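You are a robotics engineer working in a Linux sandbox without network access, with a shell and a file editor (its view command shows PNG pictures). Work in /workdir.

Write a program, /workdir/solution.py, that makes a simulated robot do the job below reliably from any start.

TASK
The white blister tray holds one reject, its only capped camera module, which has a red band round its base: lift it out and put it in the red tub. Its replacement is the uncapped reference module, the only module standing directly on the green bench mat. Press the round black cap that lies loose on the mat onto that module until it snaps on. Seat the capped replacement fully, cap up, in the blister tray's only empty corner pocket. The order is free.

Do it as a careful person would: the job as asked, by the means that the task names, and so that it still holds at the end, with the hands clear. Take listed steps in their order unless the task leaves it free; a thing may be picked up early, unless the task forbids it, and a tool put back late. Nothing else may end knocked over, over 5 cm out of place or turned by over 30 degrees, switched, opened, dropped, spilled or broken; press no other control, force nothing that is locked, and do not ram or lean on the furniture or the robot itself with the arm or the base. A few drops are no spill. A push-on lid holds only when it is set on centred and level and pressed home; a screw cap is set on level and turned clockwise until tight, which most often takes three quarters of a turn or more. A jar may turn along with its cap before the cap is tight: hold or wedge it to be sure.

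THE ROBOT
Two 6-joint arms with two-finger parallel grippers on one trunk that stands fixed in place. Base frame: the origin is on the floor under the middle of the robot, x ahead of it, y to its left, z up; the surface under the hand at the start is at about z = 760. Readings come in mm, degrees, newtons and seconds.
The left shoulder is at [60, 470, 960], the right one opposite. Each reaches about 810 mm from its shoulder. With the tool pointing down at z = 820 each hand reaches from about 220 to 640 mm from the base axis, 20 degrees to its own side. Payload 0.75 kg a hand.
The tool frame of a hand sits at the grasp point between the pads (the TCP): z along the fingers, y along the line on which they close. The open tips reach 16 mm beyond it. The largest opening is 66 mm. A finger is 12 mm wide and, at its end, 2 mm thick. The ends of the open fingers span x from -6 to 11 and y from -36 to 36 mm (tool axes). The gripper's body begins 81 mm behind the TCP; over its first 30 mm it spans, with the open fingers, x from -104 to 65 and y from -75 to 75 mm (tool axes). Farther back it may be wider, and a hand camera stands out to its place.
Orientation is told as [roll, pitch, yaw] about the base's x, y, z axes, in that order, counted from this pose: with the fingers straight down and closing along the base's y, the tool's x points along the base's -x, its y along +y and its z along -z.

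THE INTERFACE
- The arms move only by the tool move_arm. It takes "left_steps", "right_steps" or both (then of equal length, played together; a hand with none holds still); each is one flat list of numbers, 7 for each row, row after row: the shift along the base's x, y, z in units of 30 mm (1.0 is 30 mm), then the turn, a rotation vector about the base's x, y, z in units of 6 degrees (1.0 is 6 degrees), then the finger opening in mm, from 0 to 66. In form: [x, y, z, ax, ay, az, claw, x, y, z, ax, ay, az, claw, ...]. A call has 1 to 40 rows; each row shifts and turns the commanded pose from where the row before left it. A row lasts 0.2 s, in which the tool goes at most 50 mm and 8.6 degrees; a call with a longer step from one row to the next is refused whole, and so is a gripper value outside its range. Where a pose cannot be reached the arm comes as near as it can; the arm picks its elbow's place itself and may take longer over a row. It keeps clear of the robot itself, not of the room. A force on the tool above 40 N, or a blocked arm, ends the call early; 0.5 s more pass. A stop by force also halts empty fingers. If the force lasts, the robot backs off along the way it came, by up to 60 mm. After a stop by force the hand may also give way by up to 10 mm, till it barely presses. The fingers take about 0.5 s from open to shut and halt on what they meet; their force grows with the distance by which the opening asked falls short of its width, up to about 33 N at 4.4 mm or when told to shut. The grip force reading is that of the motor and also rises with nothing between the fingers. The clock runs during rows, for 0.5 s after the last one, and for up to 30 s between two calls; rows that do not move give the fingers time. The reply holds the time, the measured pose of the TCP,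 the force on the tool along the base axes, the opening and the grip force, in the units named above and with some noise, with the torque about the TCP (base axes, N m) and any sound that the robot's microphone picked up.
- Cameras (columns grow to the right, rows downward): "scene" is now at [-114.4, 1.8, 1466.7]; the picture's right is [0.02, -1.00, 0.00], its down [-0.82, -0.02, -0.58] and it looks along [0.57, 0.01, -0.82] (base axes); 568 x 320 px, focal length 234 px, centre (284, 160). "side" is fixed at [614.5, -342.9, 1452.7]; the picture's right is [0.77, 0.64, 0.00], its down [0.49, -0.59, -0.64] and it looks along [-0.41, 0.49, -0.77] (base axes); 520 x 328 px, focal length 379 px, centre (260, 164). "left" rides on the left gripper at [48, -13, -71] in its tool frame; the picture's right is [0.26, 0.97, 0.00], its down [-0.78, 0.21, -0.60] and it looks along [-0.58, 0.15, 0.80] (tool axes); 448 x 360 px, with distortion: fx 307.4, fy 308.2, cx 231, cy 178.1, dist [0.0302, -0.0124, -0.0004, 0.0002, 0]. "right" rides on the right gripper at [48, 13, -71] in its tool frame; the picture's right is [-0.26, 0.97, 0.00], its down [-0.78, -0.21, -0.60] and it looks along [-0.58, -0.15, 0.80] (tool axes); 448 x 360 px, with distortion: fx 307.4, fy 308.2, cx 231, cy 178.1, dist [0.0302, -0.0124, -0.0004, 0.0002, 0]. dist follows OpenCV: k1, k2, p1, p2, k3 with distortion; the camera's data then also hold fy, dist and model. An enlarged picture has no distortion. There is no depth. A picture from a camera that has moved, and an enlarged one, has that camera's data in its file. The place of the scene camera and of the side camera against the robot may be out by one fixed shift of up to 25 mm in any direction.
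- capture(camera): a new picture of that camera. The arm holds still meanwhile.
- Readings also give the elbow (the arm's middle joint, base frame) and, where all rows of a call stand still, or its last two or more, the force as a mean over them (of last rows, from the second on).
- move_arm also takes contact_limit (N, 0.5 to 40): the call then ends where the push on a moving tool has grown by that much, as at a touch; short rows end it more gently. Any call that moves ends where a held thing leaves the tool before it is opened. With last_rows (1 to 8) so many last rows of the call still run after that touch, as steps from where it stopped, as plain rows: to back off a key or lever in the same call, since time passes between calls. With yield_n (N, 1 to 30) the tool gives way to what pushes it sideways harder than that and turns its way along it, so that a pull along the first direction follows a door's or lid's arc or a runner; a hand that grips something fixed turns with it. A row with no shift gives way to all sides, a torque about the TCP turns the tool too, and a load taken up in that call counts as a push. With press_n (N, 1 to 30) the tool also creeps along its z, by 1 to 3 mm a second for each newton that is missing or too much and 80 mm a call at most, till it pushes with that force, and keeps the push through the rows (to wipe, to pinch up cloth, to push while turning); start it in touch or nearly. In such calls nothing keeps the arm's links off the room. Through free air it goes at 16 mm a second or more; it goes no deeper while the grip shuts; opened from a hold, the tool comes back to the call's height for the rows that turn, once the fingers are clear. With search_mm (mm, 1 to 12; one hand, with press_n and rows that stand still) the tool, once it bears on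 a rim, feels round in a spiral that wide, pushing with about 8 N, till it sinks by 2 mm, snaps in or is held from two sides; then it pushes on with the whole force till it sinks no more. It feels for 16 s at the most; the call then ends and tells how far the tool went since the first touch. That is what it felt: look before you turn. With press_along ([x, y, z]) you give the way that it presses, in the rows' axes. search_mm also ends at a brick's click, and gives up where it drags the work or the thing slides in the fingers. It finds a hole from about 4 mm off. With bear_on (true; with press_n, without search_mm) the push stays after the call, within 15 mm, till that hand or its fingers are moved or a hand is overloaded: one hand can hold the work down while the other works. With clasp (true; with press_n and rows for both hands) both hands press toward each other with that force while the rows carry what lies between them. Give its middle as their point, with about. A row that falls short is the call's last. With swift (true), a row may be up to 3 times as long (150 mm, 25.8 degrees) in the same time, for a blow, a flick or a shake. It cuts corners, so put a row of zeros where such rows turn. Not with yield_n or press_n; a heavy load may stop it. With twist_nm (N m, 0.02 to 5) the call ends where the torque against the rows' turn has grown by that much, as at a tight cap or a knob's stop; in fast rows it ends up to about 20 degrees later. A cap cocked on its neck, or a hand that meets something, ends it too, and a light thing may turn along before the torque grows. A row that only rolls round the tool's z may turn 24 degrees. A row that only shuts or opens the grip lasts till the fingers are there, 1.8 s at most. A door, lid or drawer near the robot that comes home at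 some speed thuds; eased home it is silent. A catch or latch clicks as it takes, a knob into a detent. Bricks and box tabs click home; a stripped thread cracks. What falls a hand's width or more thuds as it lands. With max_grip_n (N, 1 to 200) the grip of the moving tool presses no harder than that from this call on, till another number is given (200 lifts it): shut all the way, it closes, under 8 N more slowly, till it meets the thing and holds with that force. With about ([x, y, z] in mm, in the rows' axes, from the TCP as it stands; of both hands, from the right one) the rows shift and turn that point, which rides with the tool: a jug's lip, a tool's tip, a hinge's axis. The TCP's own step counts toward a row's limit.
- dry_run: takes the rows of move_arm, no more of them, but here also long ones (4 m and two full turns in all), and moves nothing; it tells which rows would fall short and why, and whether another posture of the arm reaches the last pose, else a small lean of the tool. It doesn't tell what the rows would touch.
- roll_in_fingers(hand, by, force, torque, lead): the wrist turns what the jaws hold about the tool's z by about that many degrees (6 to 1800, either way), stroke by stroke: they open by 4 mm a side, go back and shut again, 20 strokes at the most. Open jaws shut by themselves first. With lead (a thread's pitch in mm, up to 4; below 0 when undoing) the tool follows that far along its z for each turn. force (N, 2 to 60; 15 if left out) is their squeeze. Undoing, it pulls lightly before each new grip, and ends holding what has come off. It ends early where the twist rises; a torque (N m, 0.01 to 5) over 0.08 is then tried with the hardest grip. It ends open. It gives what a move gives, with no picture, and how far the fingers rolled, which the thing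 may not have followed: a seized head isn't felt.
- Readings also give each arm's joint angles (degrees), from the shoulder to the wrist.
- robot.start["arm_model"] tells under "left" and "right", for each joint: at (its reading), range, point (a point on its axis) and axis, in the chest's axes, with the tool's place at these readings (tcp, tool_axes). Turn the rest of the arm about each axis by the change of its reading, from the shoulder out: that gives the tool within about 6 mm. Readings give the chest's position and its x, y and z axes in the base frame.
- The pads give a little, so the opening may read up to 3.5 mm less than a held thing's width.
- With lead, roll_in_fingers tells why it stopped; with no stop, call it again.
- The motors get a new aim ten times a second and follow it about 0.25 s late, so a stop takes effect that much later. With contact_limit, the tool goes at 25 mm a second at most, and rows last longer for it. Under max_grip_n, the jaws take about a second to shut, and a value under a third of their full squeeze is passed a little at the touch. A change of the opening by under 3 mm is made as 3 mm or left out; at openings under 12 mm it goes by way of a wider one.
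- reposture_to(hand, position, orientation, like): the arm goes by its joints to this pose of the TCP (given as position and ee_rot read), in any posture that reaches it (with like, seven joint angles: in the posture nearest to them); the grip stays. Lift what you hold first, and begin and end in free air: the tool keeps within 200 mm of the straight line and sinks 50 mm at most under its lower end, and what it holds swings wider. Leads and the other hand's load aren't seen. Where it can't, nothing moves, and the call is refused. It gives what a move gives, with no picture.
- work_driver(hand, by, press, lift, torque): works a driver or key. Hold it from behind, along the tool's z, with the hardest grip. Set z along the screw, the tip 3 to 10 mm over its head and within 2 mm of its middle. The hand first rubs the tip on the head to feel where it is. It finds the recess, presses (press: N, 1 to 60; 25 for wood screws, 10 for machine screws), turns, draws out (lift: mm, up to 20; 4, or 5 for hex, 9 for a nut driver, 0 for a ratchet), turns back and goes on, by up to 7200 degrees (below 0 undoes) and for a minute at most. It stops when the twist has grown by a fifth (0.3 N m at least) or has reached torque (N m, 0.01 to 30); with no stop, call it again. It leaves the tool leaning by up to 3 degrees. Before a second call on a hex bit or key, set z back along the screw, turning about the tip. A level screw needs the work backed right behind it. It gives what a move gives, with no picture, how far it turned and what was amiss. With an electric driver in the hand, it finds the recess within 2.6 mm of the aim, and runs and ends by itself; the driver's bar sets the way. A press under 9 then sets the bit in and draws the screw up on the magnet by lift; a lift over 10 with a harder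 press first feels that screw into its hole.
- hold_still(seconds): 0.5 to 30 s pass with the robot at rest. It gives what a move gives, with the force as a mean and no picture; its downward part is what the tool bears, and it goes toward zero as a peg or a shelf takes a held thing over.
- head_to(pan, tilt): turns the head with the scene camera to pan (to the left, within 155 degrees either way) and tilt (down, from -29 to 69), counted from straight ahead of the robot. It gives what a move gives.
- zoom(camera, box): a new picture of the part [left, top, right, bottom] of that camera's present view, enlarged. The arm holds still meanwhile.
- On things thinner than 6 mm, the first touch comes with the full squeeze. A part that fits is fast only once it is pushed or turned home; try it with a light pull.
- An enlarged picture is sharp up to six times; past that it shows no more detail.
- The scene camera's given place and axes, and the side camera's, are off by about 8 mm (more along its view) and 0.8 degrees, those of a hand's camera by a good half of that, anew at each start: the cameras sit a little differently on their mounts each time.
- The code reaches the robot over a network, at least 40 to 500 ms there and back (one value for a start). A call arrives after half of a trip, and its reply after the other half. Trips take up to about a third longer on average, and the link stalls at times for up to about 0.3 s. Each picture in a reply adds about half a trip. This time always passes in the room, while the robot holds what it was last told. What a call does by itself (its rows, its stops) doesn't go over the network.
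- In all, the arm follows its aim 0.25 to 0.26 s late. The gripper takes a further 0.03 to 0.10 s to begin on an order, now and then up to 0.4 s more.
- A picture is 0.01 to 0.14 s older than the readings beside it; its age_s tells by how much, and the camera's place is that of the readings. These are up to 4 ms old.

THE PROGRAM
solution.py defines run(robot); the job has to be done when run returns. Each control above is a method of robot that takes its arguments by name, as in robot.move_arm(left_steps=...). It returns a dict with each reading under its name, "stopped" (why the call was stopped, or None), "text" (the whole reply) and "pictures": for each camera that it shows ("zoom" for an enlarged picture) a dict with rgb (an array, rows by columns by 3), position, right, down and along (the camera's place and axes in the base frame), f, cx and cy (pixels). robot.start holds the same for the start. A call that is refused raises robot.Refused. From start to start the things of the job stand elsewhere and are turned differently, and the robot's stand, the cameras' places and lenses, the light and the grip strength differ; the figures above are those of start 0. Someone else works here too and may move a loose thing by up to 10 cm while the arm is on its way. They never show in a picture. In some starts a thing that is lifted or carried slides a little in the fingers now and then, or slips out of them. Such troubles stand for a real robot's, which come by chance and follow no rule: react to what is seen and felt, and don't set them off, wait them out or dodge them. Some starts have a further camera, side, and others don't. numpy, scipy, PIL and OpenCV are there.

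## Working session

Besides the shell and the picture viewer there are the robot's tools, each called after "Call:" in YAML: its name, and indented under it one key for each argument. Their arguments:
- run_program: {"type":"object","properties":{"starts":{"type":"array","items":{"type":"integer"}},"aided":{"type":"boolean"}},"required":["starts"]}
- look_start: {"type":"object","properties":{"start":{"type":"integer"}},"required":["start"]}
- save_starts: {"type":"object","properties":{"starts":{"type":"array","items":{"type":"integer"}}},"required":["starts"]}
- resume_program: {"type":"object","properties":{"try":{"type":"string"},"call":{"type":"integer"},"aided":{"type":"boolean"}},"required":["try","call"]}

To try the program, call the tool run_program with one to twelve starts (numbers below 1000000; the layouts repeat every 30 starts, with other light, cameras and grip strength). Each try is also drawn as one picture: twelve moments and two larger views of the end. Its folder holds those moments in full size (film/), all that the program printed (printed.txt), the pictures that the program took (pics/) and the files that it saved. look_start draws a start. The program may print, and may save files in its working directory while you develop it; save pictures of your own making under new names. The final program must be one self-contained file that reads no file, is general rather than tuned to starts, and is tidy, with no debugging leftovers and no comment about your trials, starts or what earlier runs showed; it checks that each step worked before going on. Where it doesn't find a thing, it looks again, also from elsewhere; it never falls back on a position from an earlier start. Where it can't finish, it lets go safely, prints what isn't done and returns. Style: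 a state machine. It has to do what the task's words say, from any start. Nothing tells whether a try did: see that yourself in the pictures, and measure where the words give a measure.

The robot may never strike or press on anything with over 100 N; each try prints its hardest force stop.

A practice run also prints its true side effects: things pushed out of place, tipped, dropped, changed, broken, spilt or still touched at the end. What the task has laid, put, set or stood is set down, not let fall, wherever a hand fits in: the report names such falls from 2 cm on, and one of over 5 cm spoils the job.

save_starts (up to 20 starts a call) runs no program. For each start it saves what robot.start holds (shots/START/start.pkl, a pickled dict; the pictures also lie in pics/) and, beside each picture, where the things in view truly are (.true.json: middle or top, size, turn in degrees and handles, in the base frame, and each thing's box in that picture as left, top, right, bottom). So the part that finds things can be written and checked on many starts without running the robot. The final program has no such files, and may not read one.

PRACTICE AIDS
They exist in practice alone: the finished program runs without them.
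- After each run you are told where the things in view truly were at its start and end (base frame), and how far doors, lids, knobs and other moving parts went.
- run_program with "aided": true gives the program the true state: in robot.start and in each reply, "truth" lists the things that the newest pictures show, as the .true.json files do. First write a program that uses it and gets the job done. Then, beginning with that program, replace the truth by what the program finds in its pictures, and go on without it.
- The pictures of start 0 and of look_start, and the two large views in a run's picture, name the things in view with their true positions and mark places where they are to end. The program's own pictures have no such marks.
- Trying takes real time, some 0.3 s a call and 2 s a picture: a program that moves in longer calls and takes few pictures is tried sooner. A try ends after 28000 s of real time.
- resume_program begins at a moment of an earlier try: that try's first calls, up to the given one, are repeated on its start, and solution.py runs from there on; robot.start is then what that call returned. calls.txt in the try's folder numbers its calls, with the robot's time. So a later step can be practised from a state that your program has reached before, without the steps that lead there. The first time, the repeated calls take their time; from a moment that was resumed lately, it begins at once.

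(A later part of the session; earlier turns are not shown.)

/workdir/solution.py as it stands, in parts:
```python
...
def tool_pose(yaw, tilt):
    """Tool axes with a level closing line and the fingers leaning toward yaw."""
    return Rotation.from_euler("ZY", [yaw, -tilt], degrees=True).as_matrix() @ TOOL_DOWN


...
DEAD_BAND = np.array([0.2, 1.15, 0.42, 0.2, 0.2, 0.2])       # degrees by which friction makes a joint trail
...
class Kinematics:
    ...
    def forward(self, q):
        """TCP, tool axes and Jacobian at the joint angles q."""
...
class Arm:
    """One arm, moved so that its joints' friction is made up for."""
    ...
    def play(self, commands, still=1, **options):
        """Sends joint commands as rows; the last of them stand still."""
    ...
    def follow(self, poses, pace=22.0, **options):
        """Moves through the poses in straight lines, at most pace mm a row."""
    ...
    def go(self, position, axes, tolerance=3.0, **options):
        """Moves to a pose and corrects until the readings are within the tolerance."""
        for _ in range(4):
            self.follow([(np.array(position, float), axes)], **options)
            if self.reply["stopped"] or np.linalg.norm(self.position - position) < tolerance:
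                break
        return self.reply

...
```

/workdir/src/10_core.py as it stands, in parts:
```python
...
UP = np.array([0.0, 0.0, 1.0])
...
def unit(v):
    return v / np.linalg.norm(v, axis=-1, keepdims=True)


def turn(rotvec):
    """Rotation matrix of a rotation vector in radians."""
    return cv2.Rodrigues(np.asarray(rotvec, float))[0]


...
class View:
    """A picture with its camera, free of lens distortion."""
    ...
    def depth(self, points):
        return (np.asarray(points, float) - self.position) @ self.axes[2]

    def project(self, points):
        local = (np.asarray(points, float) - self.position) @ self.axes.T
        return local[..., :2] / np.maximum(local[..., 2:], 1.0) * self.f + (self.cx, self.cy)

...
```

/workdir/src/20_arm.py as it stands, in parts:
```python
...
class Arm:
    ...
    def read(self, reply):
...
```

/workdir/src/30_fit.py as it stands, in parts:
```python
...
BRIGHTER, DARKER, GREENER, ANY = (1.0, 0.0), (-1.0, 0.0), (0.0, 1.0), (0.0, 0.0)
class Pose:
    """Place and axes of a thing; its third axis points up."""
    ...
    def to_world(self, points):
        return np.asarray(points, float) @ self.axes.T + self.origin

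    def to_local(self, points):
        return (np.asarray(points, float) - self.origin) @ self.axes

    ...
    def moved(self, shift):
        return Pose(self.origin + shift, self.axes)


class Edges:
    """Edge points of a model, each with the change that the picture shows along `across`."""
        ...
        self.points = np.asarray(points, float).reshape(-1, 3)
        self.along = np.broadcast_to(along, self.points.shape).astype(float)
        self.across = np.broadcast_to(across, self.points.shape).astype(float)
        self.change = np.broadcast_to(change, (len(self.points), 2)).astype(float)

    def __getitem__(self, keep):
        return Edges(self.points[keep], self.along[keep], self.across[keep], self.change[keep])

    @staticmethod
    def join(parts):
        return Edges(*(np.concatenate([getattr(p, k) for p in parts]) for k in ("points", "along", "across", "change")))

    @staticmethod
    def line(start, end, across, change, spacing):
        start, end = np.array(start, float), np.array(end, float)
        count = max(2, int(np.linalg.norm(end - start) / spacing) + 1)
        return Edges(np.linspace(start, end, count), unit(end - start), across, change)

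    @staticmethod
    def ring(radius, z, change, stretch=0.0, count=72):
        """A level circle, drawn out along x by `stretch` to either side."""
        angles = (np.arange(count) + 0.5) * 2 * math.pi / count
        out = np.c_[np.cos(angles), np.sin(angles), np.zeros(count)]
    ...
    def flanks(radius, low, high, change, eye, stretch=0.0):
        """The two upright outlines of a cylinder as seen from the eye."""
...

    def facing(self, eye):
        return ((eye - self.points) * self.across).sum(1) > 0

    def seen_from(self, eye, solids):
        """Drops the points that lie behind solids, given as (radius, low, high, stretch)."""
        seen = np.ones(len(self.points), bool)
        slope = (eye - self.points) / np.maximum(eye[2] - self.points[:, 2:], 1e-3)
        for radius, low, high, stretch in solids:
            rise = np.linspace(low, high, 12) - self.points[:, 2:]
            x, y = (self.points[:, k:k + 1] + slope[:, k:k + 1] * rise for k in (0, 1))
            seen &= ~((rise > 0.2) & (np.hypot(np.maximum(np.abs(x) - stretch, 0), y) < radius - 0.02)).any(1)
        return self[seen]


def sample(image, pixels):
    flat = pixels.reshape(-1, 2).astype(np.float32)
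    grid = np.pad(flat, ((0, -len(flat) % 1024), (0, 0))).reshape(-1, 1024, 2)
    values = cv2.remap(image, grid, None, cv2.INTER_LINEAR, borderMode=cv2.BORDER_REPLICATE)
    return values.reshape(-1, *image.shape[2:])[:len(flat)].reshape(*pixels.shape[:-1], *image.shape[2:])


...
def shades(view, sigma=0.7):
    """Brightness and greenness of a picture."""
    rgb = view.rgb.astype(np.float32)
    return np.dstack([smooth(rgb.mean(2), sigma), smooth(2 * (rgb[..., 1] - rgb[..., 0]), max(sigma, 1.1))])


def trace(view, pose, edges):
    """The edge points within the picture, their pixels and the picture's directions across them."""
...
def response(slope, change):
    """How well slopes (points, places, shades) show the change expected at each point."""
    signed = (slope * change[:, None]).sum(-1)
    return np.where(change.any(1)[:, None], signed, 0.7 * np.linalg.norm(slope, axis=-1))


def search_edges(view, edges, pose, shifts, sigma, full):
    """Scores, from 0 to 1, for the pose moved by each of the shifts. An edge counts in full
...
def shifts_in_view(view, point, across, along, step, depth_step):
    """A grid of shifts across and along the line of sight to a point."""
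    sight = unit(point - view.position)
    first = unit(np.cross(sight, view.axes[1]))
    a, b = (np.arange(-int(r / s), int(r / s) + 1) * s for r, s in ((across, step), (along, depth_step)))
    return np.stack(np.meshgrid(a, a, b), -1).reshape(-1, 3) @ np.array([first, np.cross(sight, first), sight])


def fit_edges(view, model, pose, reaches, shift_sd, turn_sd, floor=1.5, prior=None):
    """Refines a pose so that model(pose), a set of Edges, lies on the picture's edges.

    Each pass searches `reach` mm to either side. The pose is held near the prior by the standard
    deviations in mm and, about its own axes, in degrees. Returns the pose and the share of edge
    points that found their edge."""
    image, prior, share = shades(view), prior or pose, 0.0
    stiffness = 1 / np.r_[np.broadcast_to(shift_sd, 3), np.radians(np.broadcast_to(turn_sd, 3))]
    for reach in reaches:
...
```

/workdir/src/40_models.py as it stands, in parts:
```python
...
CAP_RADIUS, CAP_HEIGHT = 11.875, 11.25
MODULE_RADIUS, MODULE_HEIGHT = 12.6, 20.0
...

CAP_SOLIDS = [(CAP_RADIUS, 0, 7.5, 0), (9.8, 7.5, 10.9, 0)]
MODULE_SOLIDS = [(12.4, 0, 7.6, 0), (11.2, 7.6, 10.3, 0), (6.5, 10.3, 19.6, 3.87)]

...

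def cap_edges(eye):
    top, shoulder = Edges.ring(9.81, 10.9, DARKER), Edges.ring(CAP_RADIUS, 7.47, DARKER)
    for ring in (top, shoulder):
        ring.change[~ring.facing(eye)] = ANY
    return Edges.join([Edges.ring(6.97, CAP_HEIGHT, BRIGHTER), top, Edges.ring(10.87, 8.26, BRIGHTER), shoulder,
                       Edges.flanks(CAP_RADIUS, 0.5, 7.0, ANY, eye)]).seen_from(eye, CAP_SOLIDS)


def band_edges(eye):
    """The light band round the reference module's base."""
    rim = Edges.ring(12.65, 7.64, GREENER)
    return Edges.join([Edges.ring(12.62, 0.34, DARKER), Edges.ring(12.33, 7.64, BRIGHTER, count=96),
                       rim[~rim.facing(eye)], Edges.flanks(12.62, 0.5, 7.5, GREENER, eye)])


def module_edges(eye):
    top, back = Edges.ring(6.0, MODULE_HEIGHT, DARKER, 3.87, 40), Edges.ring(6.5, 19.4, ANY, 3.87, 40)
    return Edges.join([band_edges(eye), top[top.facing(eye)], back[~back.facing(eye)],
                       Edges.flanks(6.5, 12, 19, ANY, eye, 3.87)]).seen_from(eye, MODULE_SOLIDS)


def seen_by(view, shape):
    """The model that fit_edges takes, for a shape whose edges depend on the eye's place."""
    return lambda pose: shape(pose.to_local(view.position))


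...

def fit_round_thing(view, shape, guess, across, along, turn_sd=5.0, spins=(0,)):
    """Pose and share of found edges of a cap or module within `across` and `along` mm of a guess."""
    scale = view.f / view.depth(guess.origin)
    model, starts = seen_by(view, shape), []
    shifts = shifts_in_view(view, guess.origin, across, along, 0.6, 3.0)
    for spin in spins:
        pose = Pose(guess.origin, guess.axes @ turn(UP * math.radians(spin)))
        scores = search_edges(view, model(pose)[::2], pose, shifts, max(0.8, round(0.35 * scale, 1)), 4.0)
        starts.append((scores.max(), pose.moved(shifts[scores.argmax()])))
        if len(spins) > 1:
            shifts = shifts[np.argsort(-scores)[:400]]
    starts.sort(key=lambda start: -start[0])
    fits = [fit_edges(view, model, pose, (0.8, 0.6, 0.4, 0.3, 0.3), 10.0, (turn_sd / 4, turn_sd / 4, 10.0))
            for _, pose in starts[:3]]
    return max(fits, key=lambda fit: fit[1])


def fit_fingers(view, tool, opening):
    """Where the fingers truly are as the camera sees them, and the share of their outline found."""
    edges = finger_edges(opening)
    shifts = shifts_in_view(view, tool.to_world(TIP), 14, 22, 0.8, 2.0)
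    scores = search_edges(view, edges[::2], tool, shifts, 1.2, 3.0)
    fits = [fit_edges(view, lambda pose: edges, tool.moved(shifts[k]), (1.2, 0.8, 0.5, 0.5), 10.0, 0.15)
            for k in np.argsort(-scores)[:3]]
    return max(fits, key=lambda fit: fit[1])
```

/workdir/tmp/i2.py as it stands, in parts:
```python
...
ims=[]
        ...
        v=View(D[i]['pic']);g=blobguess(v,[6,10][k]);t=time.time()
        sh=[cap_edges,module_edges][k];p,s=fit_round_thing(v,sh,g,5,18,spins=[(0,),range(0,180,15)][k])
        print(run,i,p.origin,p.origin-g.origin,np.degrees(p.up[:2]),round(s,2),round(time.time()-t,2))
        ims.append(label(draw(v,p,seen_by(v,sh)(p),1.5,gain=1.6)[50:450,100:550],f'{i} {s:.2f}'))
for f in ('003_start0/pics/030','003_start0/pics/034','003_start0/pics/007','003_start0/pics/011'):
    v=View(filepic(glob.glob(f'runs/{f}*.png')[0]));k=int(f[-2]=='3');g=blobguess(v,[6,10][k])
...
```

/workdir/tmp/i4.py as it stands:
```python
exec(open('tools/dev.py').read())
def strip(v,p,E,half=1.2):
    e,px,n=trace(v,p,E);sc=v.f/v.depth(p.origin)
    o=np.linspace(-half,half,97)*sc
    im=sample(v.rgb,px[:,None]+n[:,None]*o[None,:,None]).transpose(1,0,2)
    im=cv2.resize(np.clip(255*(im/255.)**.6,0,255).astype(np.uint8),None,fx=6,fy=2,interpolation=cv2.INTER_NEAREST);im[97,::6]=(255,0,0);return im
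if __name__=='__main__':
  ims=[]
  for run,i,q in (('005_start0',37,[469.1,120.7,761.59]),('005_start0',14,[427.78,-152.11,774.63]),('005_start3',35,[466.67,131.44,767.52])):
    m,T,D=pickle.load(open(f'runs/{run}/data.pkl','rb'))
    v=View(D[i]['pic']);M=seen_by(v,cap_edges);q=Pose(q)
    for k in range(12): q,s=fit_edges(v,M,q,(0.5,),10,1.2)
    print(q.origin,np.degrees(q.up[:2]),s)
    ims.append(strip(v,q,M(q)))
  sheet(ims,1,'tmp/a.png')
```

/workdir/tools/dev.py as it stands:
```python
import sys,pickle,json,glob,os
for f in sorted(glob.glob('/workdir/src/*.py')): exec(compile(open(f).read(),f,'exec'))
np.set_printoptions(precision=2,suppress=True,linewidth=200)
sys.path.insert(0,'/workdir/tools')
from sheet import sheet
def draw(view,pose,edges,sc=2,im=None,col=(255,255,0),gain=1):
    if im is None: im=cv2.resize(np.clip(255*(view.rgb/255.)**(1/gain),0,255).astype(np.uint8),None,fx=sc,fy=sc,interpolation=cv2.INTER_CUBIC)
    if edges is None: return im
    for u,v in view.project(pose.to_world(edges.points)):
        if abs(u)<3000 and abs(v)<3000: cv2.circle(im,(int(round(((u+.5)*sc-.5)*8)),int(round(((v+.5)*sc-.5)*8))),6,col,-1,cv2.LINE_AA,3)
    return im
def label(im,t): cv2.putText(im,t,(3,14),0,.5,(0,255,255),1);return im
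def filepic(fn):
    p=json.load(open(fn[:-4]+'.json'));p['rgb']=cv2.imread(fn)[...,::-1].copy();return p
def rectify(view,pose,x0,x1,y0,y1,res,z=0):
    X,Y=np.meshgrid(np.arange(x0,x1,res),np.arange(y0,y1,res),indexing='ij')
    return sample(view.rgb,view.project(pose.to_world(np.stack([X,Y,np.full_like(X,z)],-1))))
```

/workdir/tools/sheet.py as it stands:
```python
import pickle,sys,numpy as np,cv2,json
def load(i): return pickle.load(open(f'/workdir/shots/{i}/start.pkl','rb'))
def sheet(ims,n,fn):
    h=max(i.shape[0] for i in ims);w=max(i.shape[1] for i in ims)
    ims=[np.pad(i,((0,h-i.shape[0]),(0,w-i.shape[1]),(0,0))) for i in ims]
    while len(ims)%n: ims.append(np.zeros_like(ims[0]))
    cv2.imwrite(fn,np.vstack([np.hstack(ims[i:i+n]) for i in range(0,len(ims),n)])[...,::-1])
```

View /workdir/tmp/a.png

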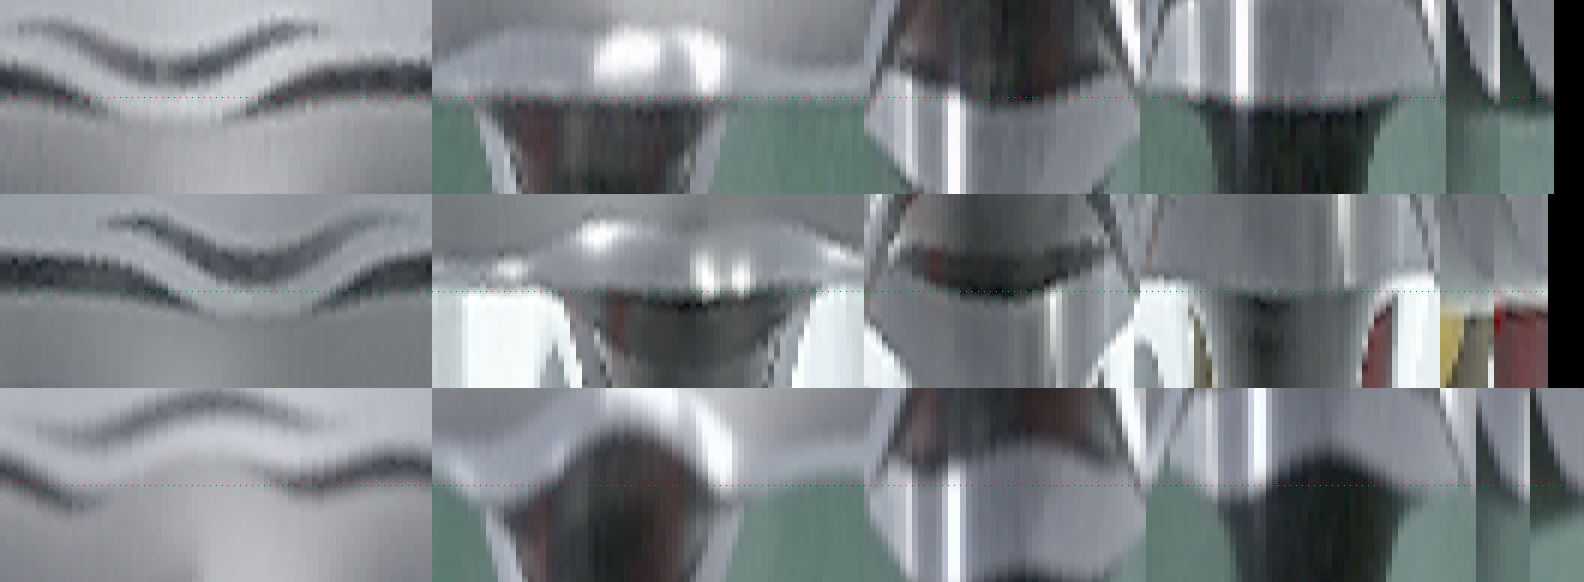

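```bash
cd /workdir; cat > tmp/i5.py <<'E'
exec(open('tmp/i4.py').read().split("if __name__")[0])
from scipy.optimize import least_squares
def facing(e,eye): return ((unit((eye-e.points)*[1,1,0]))*e.across).sum(1)
def parts(g,eye):
    a,b,c,d,e=Edges.ring(g[0],11.25,BRIGHTER),Edges.ring(g[1],g[2],DARKER),Edges.ring(g[3],g[4],DARKER),Edges.ring(g[5],g[6],BRIGHTER),Edges.ring(11.875,g[7],DARKER)
    for r in (c,e): r.change[facing(r,eye)<.3]=ANY
    return [a,b,c,d,e],[facing(a,eye)<0,facing(b,eye)>.3,facing(c,eye)>-2,facing(d,eye)>.1,facing(e,eye)>-.2]
def model(g):
    def f(eye):
        P,K=parts(g,eye);return Edges.join([p[k] for p,k in zip(P,K)])
    return f
def targets(v,p,E,reach):
    px=v.project(p.to_world(E.points));e,px2,n=trace(v,p,E)
    if len(px2)!=len(px): return None
    sc=v.f/v.depth(p.origin);o=np.arange(-reach*sc,reach*sc,.1);im=shades(v);sp=px[:,None]+n[:,None]*o[None,:,None]
    s=response(sample(im,sp+.75*n[:,None])-sample(im,sp-.75*n[:,None]),E.change);k=s.argmax(1)
    return px+n*o[k][:,None],n,(s.max(1)>6)&(k>0)&(k<len(o)-1)
g=np.array([7.1,6.3,11.25,9.81,10.9,10.7,8.26,7.47]);S=[]
m,T,D0=pickle.load(open('runs/005_start0/data.pkl','rb'));m,T,D3=pickle.load(open('runs/005_start3/data.pkl','rb'))
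fp=lambda f:View(filepic(glob.glob(f'runs/{f}*.png')[0]))
for v,q in ((View(D0[37]['pic']),[469.1,120.7,761.6]),(View(D0[35]['pic']),[468.7,121,762]),(View(D0[14]['pic']),[427.78,-152.11,774.63]),(View(D0[12]['pic']),[427.78,-152.11,774.63]),(fp('003_start0/pics/054'),[427.84,-151.87,774.39]),(View(D3[35]['pic']),[470.8,129.4,763]),(View(D3[37]['pic']),[470.8,129.4,763]),(fp('003_start0/pics/007'),[473,123,760])):
    p=Pose(q);M=seen_by(v,model(g));sh=shifts_in_view(v,p.origin,3,12,.3,1.5);sc=search_edges(v,M(p),p,sh,2,4.);p=p.moved(sh[sc.argmax()])
    p,s=fit_edges(v,M,p,(.5,.5,.4,.3,.3),10,1.2,3);print(p.origin,np.degrees(p.up[:2]),s,sc.max());S.append([v,p])
for it in range(3):
    obs=[]
    for v,p in S:
        eye=p.to_local(v.position);P,K=parts(g,eye);obs.append((K,targets(v,p,Edges.join([a[k] for a,k in zip(P,K)]),.3)))
    def poses(x): return [Pose(p.origin+x[8+5*i:11+5*i],p.axes@turn([*x[11+5*i:13+5*i],0])) for i,(v,p) in enumerate(S)]
    def res(x):
        o=[]
        for (v,_),p,(K,t) in zip(S,poses(x),obs):
            if t is None: continue
            P,_=parts(x[:8],UP+1);pts=np.vstack([a.points[k] for a,k in zip(P,K)]);o.append((((v.project(p.to_world(pts))-t[0])*t[1]).sum(1))[t[2]])
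        return np.r_[np.concatenate(o),x[8:]*1e-3]
    s=least_squares(res,np.r_[g,np.zeros(5*len(S))],loss='cauchy',f_scale=.5);g=s.x[:8]
    for a,p in zip(S,poses(s.x)): a[1]=p
    print(g,np.median(np.abs(s.fun)))
for v,p in S: print(p.origin,np.degrees(p.up[:2]))
sheet([strip(v,p,seen_by(v,model(g))(p)) for v,p in S],1,'tmp/a.png')
E
python3 tmp/i5.py
```

```text
[469.05 120.7  761.55] [-2.03 -1.04] 0.9219512195121952 0.7570196121005301
[469.3  121.14 762.1 ] [-2.01 -1.09] 0.9317073170731708 0.7816144628427428
[ 427.57 -152.5   774.97] [-0.22  0.23] 0.8926829268292683 0.7000996511290706
[ 427.5  -152.72  775.49] [-0.17  0.3 ] 0.8780487804878049 0.7000538344940322
[ 426.11 -152.84  775.45] [-0.46  0.24] 0.8317307692307693 0.7137220286078825
[469.46 129.92 764.09] [ 0.04 -0.73] 0.9466019417475728 0.7779306297128373
[469.68 129.86 763.76] [-0.01 -0.71] 0.941747572815534 0.7580778927977683
[473.13 123.65 760.79] [-1.14 -0.83] 0.9901477832512315 0.7718903552791557
[ 7.15  6.14 11.14  9.84 11.05 10.66  7.93  7.42] 0.12490694358768697
[ 7.16  6.14 11.16  9.84 11.06 10.67  7.94  7.43] 0.12440593897933268
[ 7.16  6.14 11.15  9.84 11.05 10.67  7.93  7.43] 0.12940932573801545
[469.35 120.55 761.14] [-2.28 -1.2 ]
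[469.7  120.93 761.57] [-2.37 -1.21]
[ 427.82 -152.34  774.59] [-0.3   0.16]
[ 427.75 -152.54  775.07] [-0.25  0.2 ]
[ 426.53 -152.63  775.2 ] [-0.34  0.2 ]
[469.81 129.75 763.57] [-0.03 -0.83]
[470.03 129.7  763.27] [-0.13 -0.81]
[473.46 123.59 760.16] [-2.05 -1.01]
```

View /workdir/tmp/a.png

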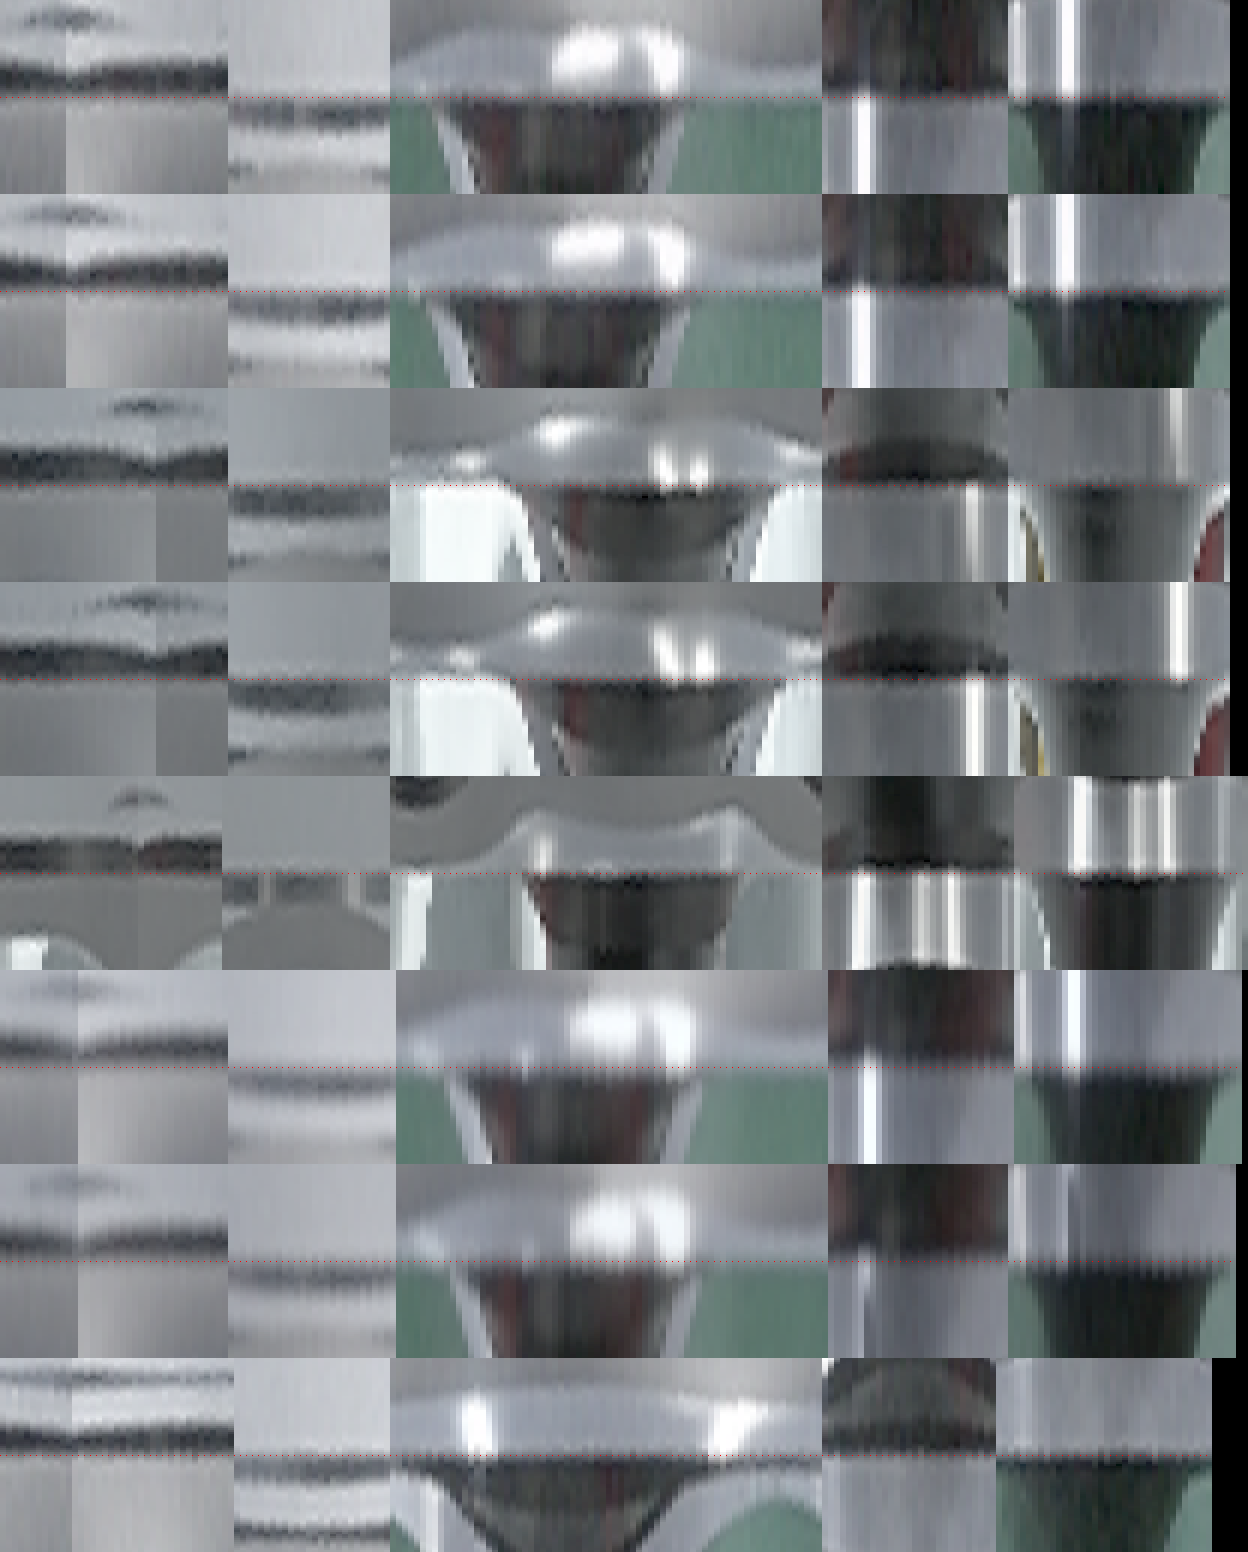

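```bash
cd /workdir; python3 - <<'E'
s=open('src/30_fit.py').read()
s=s.replace('''    def facing(self, eye):
        return ((eye - self.points) * self.across).sum(1) > 0
''','''    def arc(self, eye, least=-1.0, most=1.0):
        """The points that face the eye by so much: 1 is right toward it, -1 right away."""
        facing = (unit((eye - self.points) * (1, 1, 0)) * self.across).sum(1)
        return self[(facing >= least) & (facing <= most)]
''')
s=s.replace("floor=1.5","floor=2.5")
open('src/30_fit.py','w').write(s)
s=open('src/40_models.py').read()
a=s.index("def cap_edges");b=s.index("def seen_by")
s=s[:a]+'''def cap_edges(eye):
    ring = Edges.ring
    return Edges.join([
        ring(7.16, CAP_HEIGHT, BRIGHTER).arc(eye, most=0), ring(6.14, 11.15, DARKER).arc(eye, 0.3),
        ring(9.84, 11.05, DARKER).arc(eye, 0.3), ring(9.84, 11.05, ANY).arc(eye, most=0.3),
        ring(10.67, 7.93, BRIGHTER).arc(eye, 0.1),
        ring(CAP_RADIUS, 7.43, DARKER).arc(eye, 0.3), ring(CAP_RADIUS, 7.43, ANY).arc(eye, -0.2, 0.3)])


def band_edges(eye):
    """The light band round the reference module's base."""
    ring = Edges.ring
    return Edges.join([ring(12.62, 0.34, DARKER).arc(eye, 0.2), ring(12.33, 7.64, BRIGHTER, count=96),
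                       ring(12.65, 7.64, GREENER).arc(eye, most=0)])


def module_edges(eye):
    barrel = [Edges.ring(6.0, MODULE_HEIGHT, DARKER, 3.87, 40).arc(eye, 0.2),
              Edges.ring(6.5, 19.4, ANY, 3.87, 40).arc(eye, most=0), Edges.flanks(6.5, 15, 19, ANY, eye, 3.87)]
    return Edges.join([band_edges(eye).seen_from(eye, MODULE_SOLIDS), *barrel])


'''+s[b:]
s=s.replace("CAP_SOLIDS = [(CAP_RADIUS, 0, 7.5, 0), (9.8, 7.5, 10.9, 0)]\n","")
s=s.replace("MODULE_SOLIDS = [(12.4, 0, 7.6, 0), (11.2, 7.6, 10.3, 0), (6.5, 10.3, 19.6, 3.87)]","MODULE_SOLIDS = [(11.6, 7.6, 10.3, 0), (6.8, 10.3, 19.6, 3.87)]")
s=s.replace("shifts = shifts_in_view(view, guess.origin, across, along, 0.6, 3.0)","shifts = shifts_in_view(view, guess.origin, across, along, 0.45, 2.5)").replace("round(0.35 * scale, 1)","round(0.2 * scale, 1)")
s=s.replace("(0.8, 0.6, 0.4, 0.3, 0.3)","(0.6, 0.6, 0.5, 0.4, 0.3, 0.3)")
open('src/40_models.py','w').write(s)
E
sed -i 's/^sheet(ims,4,.tmp.a.png.)/sheet(ims,4,"tmp\/a.png");sheet(st,1,"tmp\/b.png")/; s/^ims=\[\]/ims=[];st=[];exec(open("tmp\/i4.py").read().split("if __name__")[0])/' tmp/i2.py
python3 - <<'E'
s=open('/workdir/tmp/i2.py').read()
s=s.replace("        ims.append(label","        if k: st.append(strip(v,p,seen_by(v,sh)(p)))\n        ims.append(label")
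s=s.replace("\n    ims.append(label","\n    if k: st.append(strip(v,p,seen_by(v,sh)(p)))\n    ims.append(label")
s=s.replace("g,5,18","g,6,24")
open('/workdir/tmp/i2.py','w').write(s)
E
python3 tmp/i2.py
```

```text
005_start0 33 [470.19 121.85 763.85] [-2.39  1.7   7.82] [-1.82 -0.8 ] 0.99 0.22
005_start0 35 [469.47 121.06 761.85] [-1.04  1.02  5.15] [-2.3  -1.12] 1.0 0.24
005_start0 37 [469.01 120.75 761.55] [-1.3   1.14  5.59] [-2.21 -1.06] 1.0 0.23
005_start0 39 [405.13  24.58 763.32] [ 2.18 -1.78  2.86] [-2.72  0.01] 0.77 0.31
005_start0 41 [404.55  24.15 762.  ] [ 3.55 -3.22  1.33] [-4.06  0.85] 0.8 0.29
005_start3 33 [469.35 130.77 765.1 ] [-3.24  1.87  9.31] [ 0.33 -0.63] 0.99 0.21
005_start3 35 [469.85 129.73 763.54] [-2.34  1.34  6.86] [-0.09 -0.8 ] 1.0 0.22
005_start3 37 [470.05 129.69 763.25] [-2.01  1.06  6.59] [-0.14 -0.79] 1.0 0.22
003_start0/pics/030 [408.64  26.82 760.02] [ 1.38 -1.07  1.54] [0.07 0.28] 0.75
003_start0/pics/034 [407.37  26.01 762.28] [ 2.27 -2.28  0.3 ] [-3.05  0.09] 0.75
003_start0/pics/007 [473.41 123.54 760.07] [-1.17  0.79  8.25] [-1.68 -0.81] 1.0
003_start0/pics/011 [468.79 120.66 762.32] [-0.29  0.47  3.96] [-2.5  -1.25] 1.0
```

View /workdir/tmp/b.png

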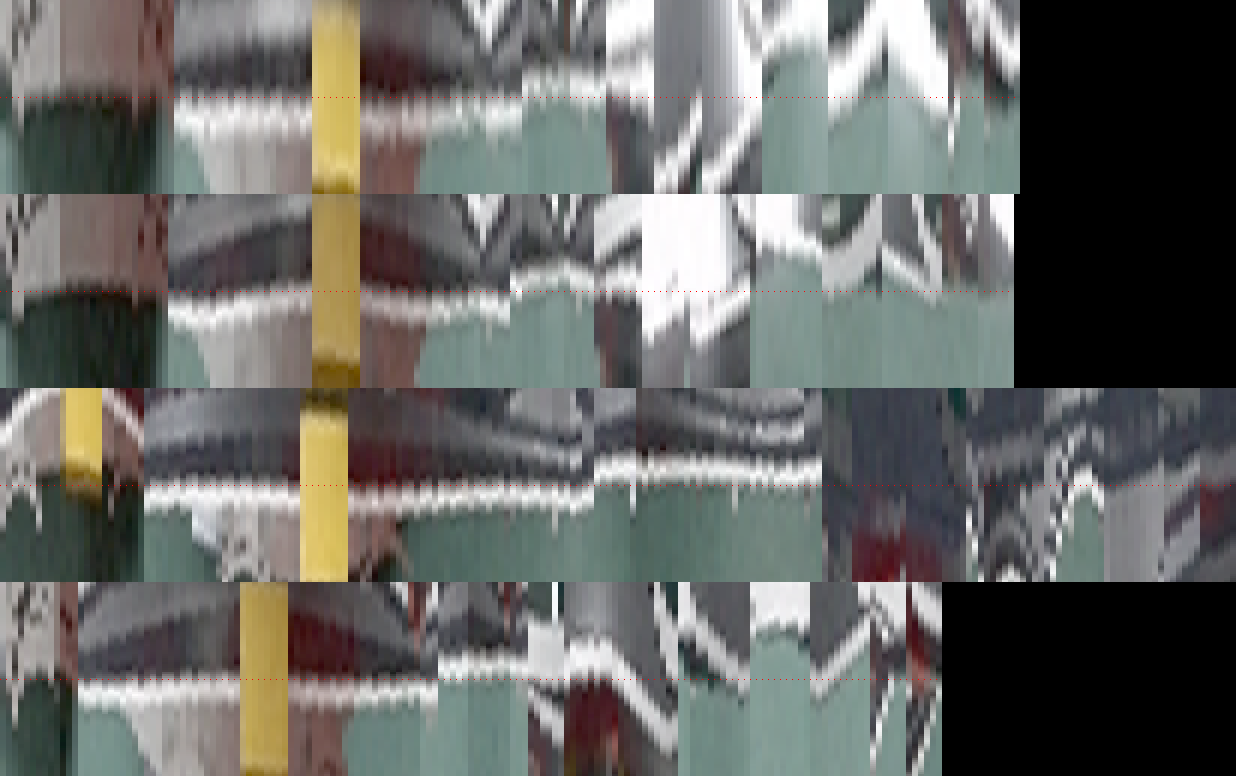

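```bash
cd /workdir; cat > tmp/i6.py <<'E'
exec(open('tools/dev.py').read())
m,T,D=pickle.load(open('runs/005_start0/data.pkl','rb'))
fp=lambda f:View(filepic(glob.glob(f'runs/{f}*.png')[0]))
V={41:View(D[41]['pic']),30:fp('003_start0/pics/030'),34:fp('003_start0/pics/034'),19:fp('002_start0/pics/019')}
P=pickle.load(open('tmp/modP.pkl','rb'));ims=[]
for z in (20,7.64):
  for i,v in V.items():
    p=Pose(*P[i]);im=rectify(v,p,-15,15,-15,15,1/16,z);im=np.clip(255*(im/255.)**.55,0,255).astype(np.uint8)
    for e in ((Edges.ring(6,0,ANY,3.87),Edges.ring(6.5,0,ANY,3.87)) if z==20 else (Edges.ring(12.5,0,ANY),)):
        for x,y,_ in e.points: cv2.circle(im,(int(round((y+15)*16)),int(round((x+15)*16))),1,(255,255,0),-1)
    ims.append(im)
sheet(ims,4,'tmp/a.png')
E
python3 tmp/i6.py
```

```text
(no output)
```

View /workdir/tmp/a.png

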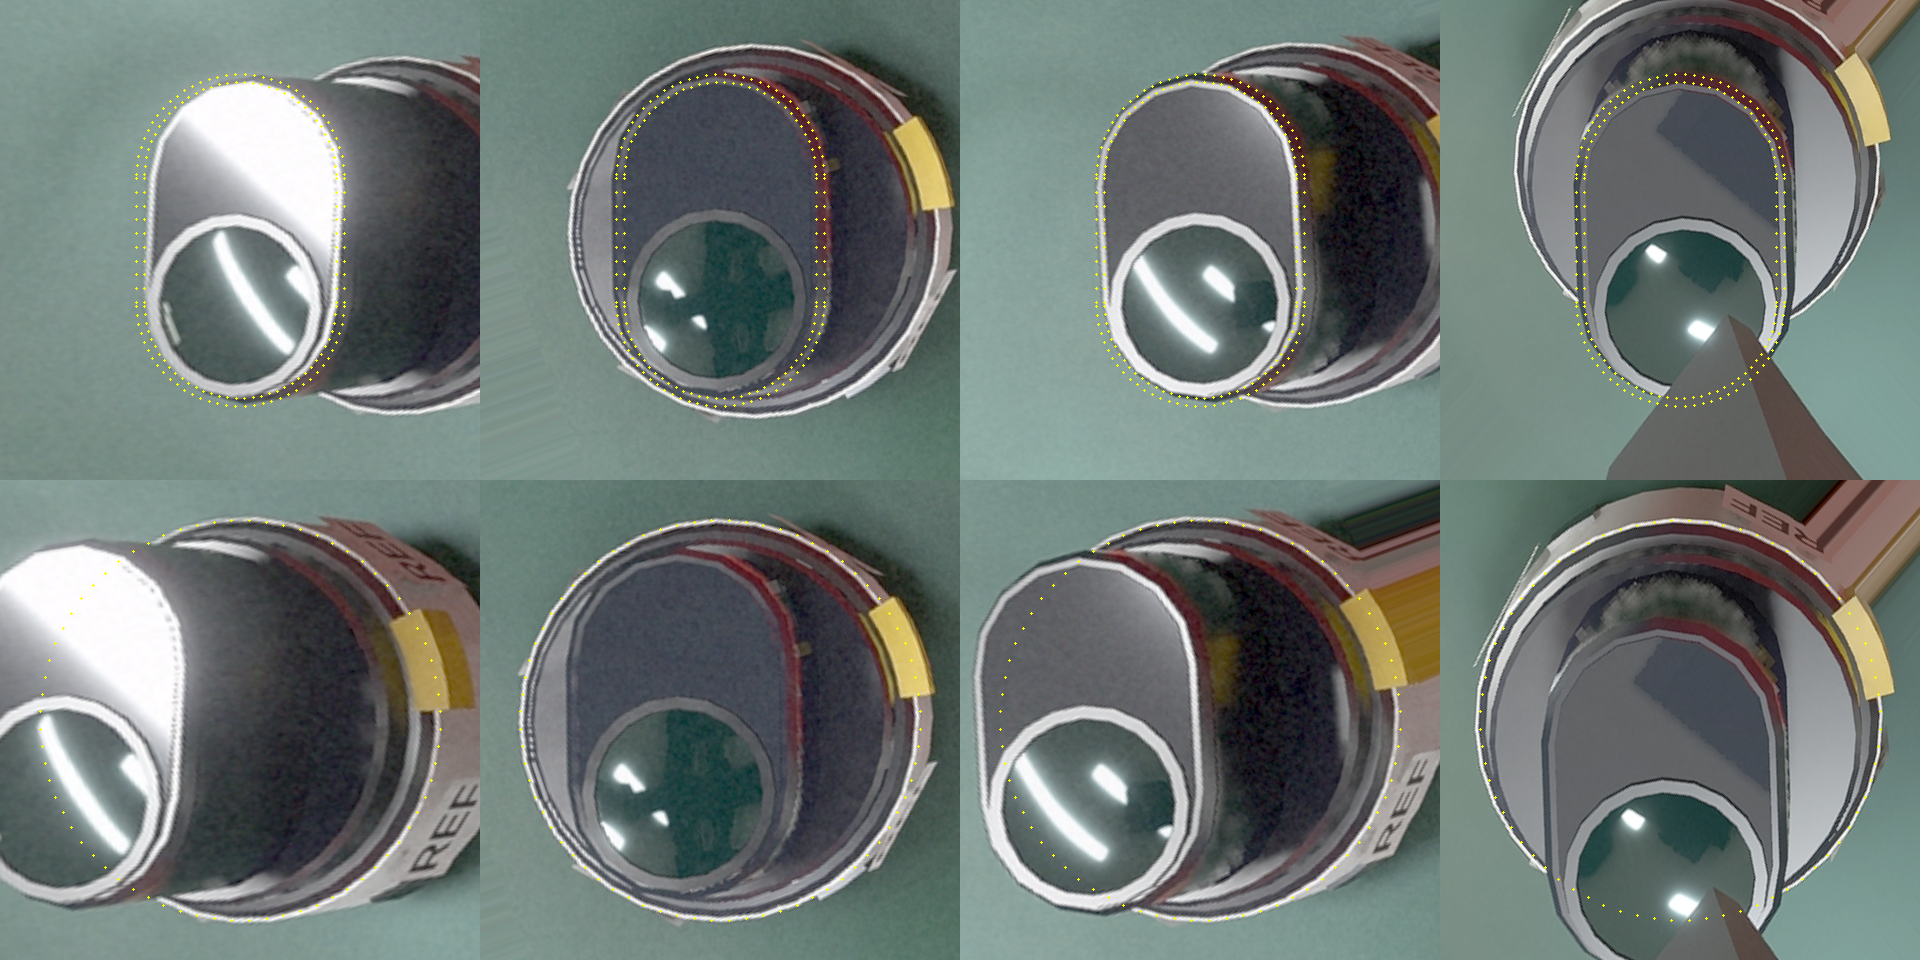

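```bash
cd /workdir; python3 - <<'E'
s=open('src/40_models.py').read()
a=s.index("def band_edges");b=s.index("def seen_by")
s=s[:a]+'''def module_edges(eye):
    """The light band round the reference module's base, with its bright upper rim."""
    ring = Edges.ring
    return Edges.join([ring(12.6, 0.34, DARKER).arc(eye, 0.2), ring(12.33, 7.64, BRIGHTER, 96),
                       ring(12.65, 7.64, DARKER, 96).arc(eye, most=0.25)]).seen_from(eye, MODULE_SOLIDS)


'''+s[b:]
s=s.replace("[(11.6, 7.6, 10.3, 0), (6.8, 10.3, 19.6, 3.87)]","[(11.6, 7.6, 10.3), (10.0, 10.3, 19.6)]")
a=s.index("def fit_round_thing");b=s.index("def fit_fingers")
s=s[:a]+'''def fit_round_thing(view, shape, guess, across, along, tilt_sd=1.2):
    """Pose and share of found edges of a cap or module within `across` and `along` mm of a guess."""
    model, scale = seen_by(view, shape), view.f / view.depth(guess.origin)
    shifts = shifts_in_view(view, guess.origin, across, along, 0.45, 2.5)
    scores = search_edges(view, model(guess)[::2], guess, shifts, max(0.8, round(0.2 * scale, 1)), 4.0)
    return fit_edges(view, model, guess.moved(shifts[scores.argmax()]), (0.6, 0.6, 0.5, 0.4, 0.3, 0.3), 10.0, tilt_sd)


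'''+s[b:]
open('src/40_models.py','w').write(s)
s=open('src/30_fit.py').read()
a=s.index("    @staticmethod\n    def ring");b=s.index("    def arc")
s=s[:a]+'''    @staticmethod
    def ring(radius, z, change, count=72):
        angles = (np.arange(count) + 0.5) * 2 * math.pi / count
        out = np.c_[np.cos(angles), np.sin(angles), np.zeros(count)]
        return Edges(out * radius + UP * z, np.cross(UP, out), out, change)

'''+s[b:]
s=s.replace("given as (radius, low, high, stretch)","given as upright cylinders (radius, low, high)").replace("for radius, low, high, stretch in solids","for radius, low, high in solids").replace("np.hypot(np.maximum(np.abs(x) - stretch, 0), y) < radius - 0.02","np.hypot(x, y) < radius")
open('src/30_fit.py','w').write(s)
E
sed -i 's/,spins=\[(0,),range(0,180,15)\]\[k\]//' tmp/i2.py; python3 tmp/i2.py | grep -E "39|41|03[04]"
python3 - <<'E'
import pickle,numpy as np
for r in ('005_start0','005_start3'):
    m,T,D=pickle.load(open(f'/workdir/runs/{r}/data.pkl','rb'))
    print(' | '.join(f"{d['tag'][-6:]} {(d['pic']['position']-p['pic']['position']).round(1)}" for p,d in zip(D[8:],D[9:]) if np.linalg.norm(d['pic']['position']-p['pic']['position'])<4))
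E
head -c 2500 runs/004_start0/printed.txt
```

```text
005_start0 39 [404.83  24.8  763.83] [ 1.88 -1.56  3.38] [-2.09  0.24] 0.88 0.13
005_start0 41 [404.15  24.59 762.45] [ 3.15 -2.78  1.78] [-3.    0.17] 0.89 0.13
003_start0/pics/030 [408.91  26.74 759.69] [ 1.64 -1.15  1.21] [-1.7   0.48] 0.92
003_start0/pics/034 [407.23  26.18 762.48] [ 2.13 -2.12  0.5 ] [-2.57 -0.39] 0.89
003_start0/pics/007 [473.41 123.54 760.08] [-1.18  0.79  8.25] [-1.67 -0.81] 1.0
e_80_z [0.1 0.  0. ] | e_50_z [0. 0. 0.] | e_38_z [0.  0.  0.1] | t_80_z [0.1 0.1 0.1] | t_50_z [0.  0.1 0. ] | t_38_z [0.1 0.1 0. ] | s_66_z [0.  0.  0.1] | s_66_z [ 0.  -0.1  0.1] | ers_44 [-0.1 -0.3 -0.4] | s_44_z [ 0.  -0.1  0.1] | s_44_z [0. 0. 0.] | ers_24 [ 0.2 -0.5  0. ] | s_24_z [-0.1  0.   0.1] | gers_0 [-0.1  0.   0.1] | rs_0_z [0. 0. 0.] | p_80_z [0.2 0.  0.1] | p_50_z [0.1 0.  0.1] | p_38_z [-0.1  0.1 -0.2] | e_80_z [ 0.1 -0.1  0.1] | e_50_z [0.1 0.  0.1] | e_38_z [-0.1  0.   0. ] | s_66_z [0.  0.1 0.1] | s_66_z [-0.1  0.   0. ] | ers_44 [-0.2  0.7 -0.2] | s_44_z [0.  0.1 0. ] | s_44_z [0.  0.1 0.1] | ers_24 [0.1 0.2 0.3] | s_24_z [0.  0.  0.1] | gers_0 [ 0.2 -0.1 -0.2] | rs_0_z [0.  0.  0.1]
e_80_z [0.1 0.1 0.2] | e_50_z [0. 0. 0.] | e_38_z [0. 0. 0.] | t_80_z [ 0.  -0.1 -0.2] | t_50_z [-0.1  0.  -0.1] | t_38_z [0.  0.  0.1] | s_66_z [0.  0.  0.1] | s_66_z [0. 0. 0.] | ers_44 [-0.3 -0.3 -0.5] | s_44_z [0. 0. 0.] | s_44_z [ 0.  -0.1  0.1] | ers_24 [-0.2 -0.4 -0.4] | s_24_z [ 0.  -0.1  0. ] | gers_0 [0.2 0.1 0. ] | rs_0_z [-0.1 -0.1  0. ] | p_80_z [0. 0. 0.] | p_50_z [0.  0.  0.1] | p_38_z [-0.1  0.   0. ] | e_80_z [0. 0. 0.] | e_50_z [0.  0.  0.1] | e_38_z [0.  0.  0.1] | s_66_z [0. 0. 0.] | s_66_z [0.  0.1 0.1] | ers_44 [-0.3  0.5 -1.3] | s_44_z [0.  0.1 0. ] | s_44_z [0. 0. 0.] | ers_24 [-0.6 -0.1  0.5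] | s_24_z [0.  0.  0.1] | gers_0 [0.2 0.2 0.4] | rs_0_z [0.  0.1 0.1]
```

```bash
cd /workdir; cat > tools/build.py <<'E'
import sys,glob
parts=sorted(glob.glob('/workdir/src/*.py'))+sys.argv[1:]
open('/workdir/solution.py','w').write(''.join(open(f).read() if i==0 else '\n\n'+open(f).read().lstrip('\n') for i,f in enumerate(parts)))
E
cat > tmp/expA.py <<'E'
def az(arm,P): return math.degrees(math.atan2(P[1]-arm.kin.shoulder[1],P[0]-arm.kin.shoulder[0]))
def run(robot):
    np.set_printoptions(precision=2,suppress=True,linewidth=200)
    L=Arm(robot,'left');P=np.array([430,150,850.]);R=tool_pose(az(L,P),15)
    L.go(P+[0,0,20],R)
    def show(t):
        J=L.kin.forward(L.q)[2];w=np.r_[L.force,np.array(L.reply['left_moment'])*1000]
        print(t.ljust(8),(L.position-P),'q',L.q,'tau',J.T@w/1000)
    def raw(rows,o=66):
        L.read(robot.move_arm(left_steps=[float(x) for r in rows for x in [*(np.array(r)/30),0,0,0,o]]))
    Z=[[0,0,0]]
    show('arr')
    for k in range(4): raw(Z*3);show('zero')
    L.follow([(P,R)]);show('down')
    for k in range(4): raw(Z*3);show('zero')
    L.read(robot.hold_still(seconds=10));show('hold10')
    for o in (40,66,40,66): raw(Z*3,o);show('open')
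    L.follow([(P+[0,6,-6],R)]);show('obl')
    for k in range(8): raw([[0,.5,-1]]+Z*2);show('step')
    L.lead=np.sign(L.lead)*DEAD_BAND;L.play([L.q.copy()],still=3);show('relax')
    for k in range(3): raw(Z*3);show('zero')
    for o in (40,66,40,66): raw(Z*3,o);show('open')
    for k in range(12): raw([[0,-.5,0]]+Z*2);show('back')
    for k in range(12): raw([[.5,0,0]]+Z*2);show('fwd')
    print(L.reply['text'])
E
python3 tools/build.py tmp/expA.py
```

```text
(no output)
```

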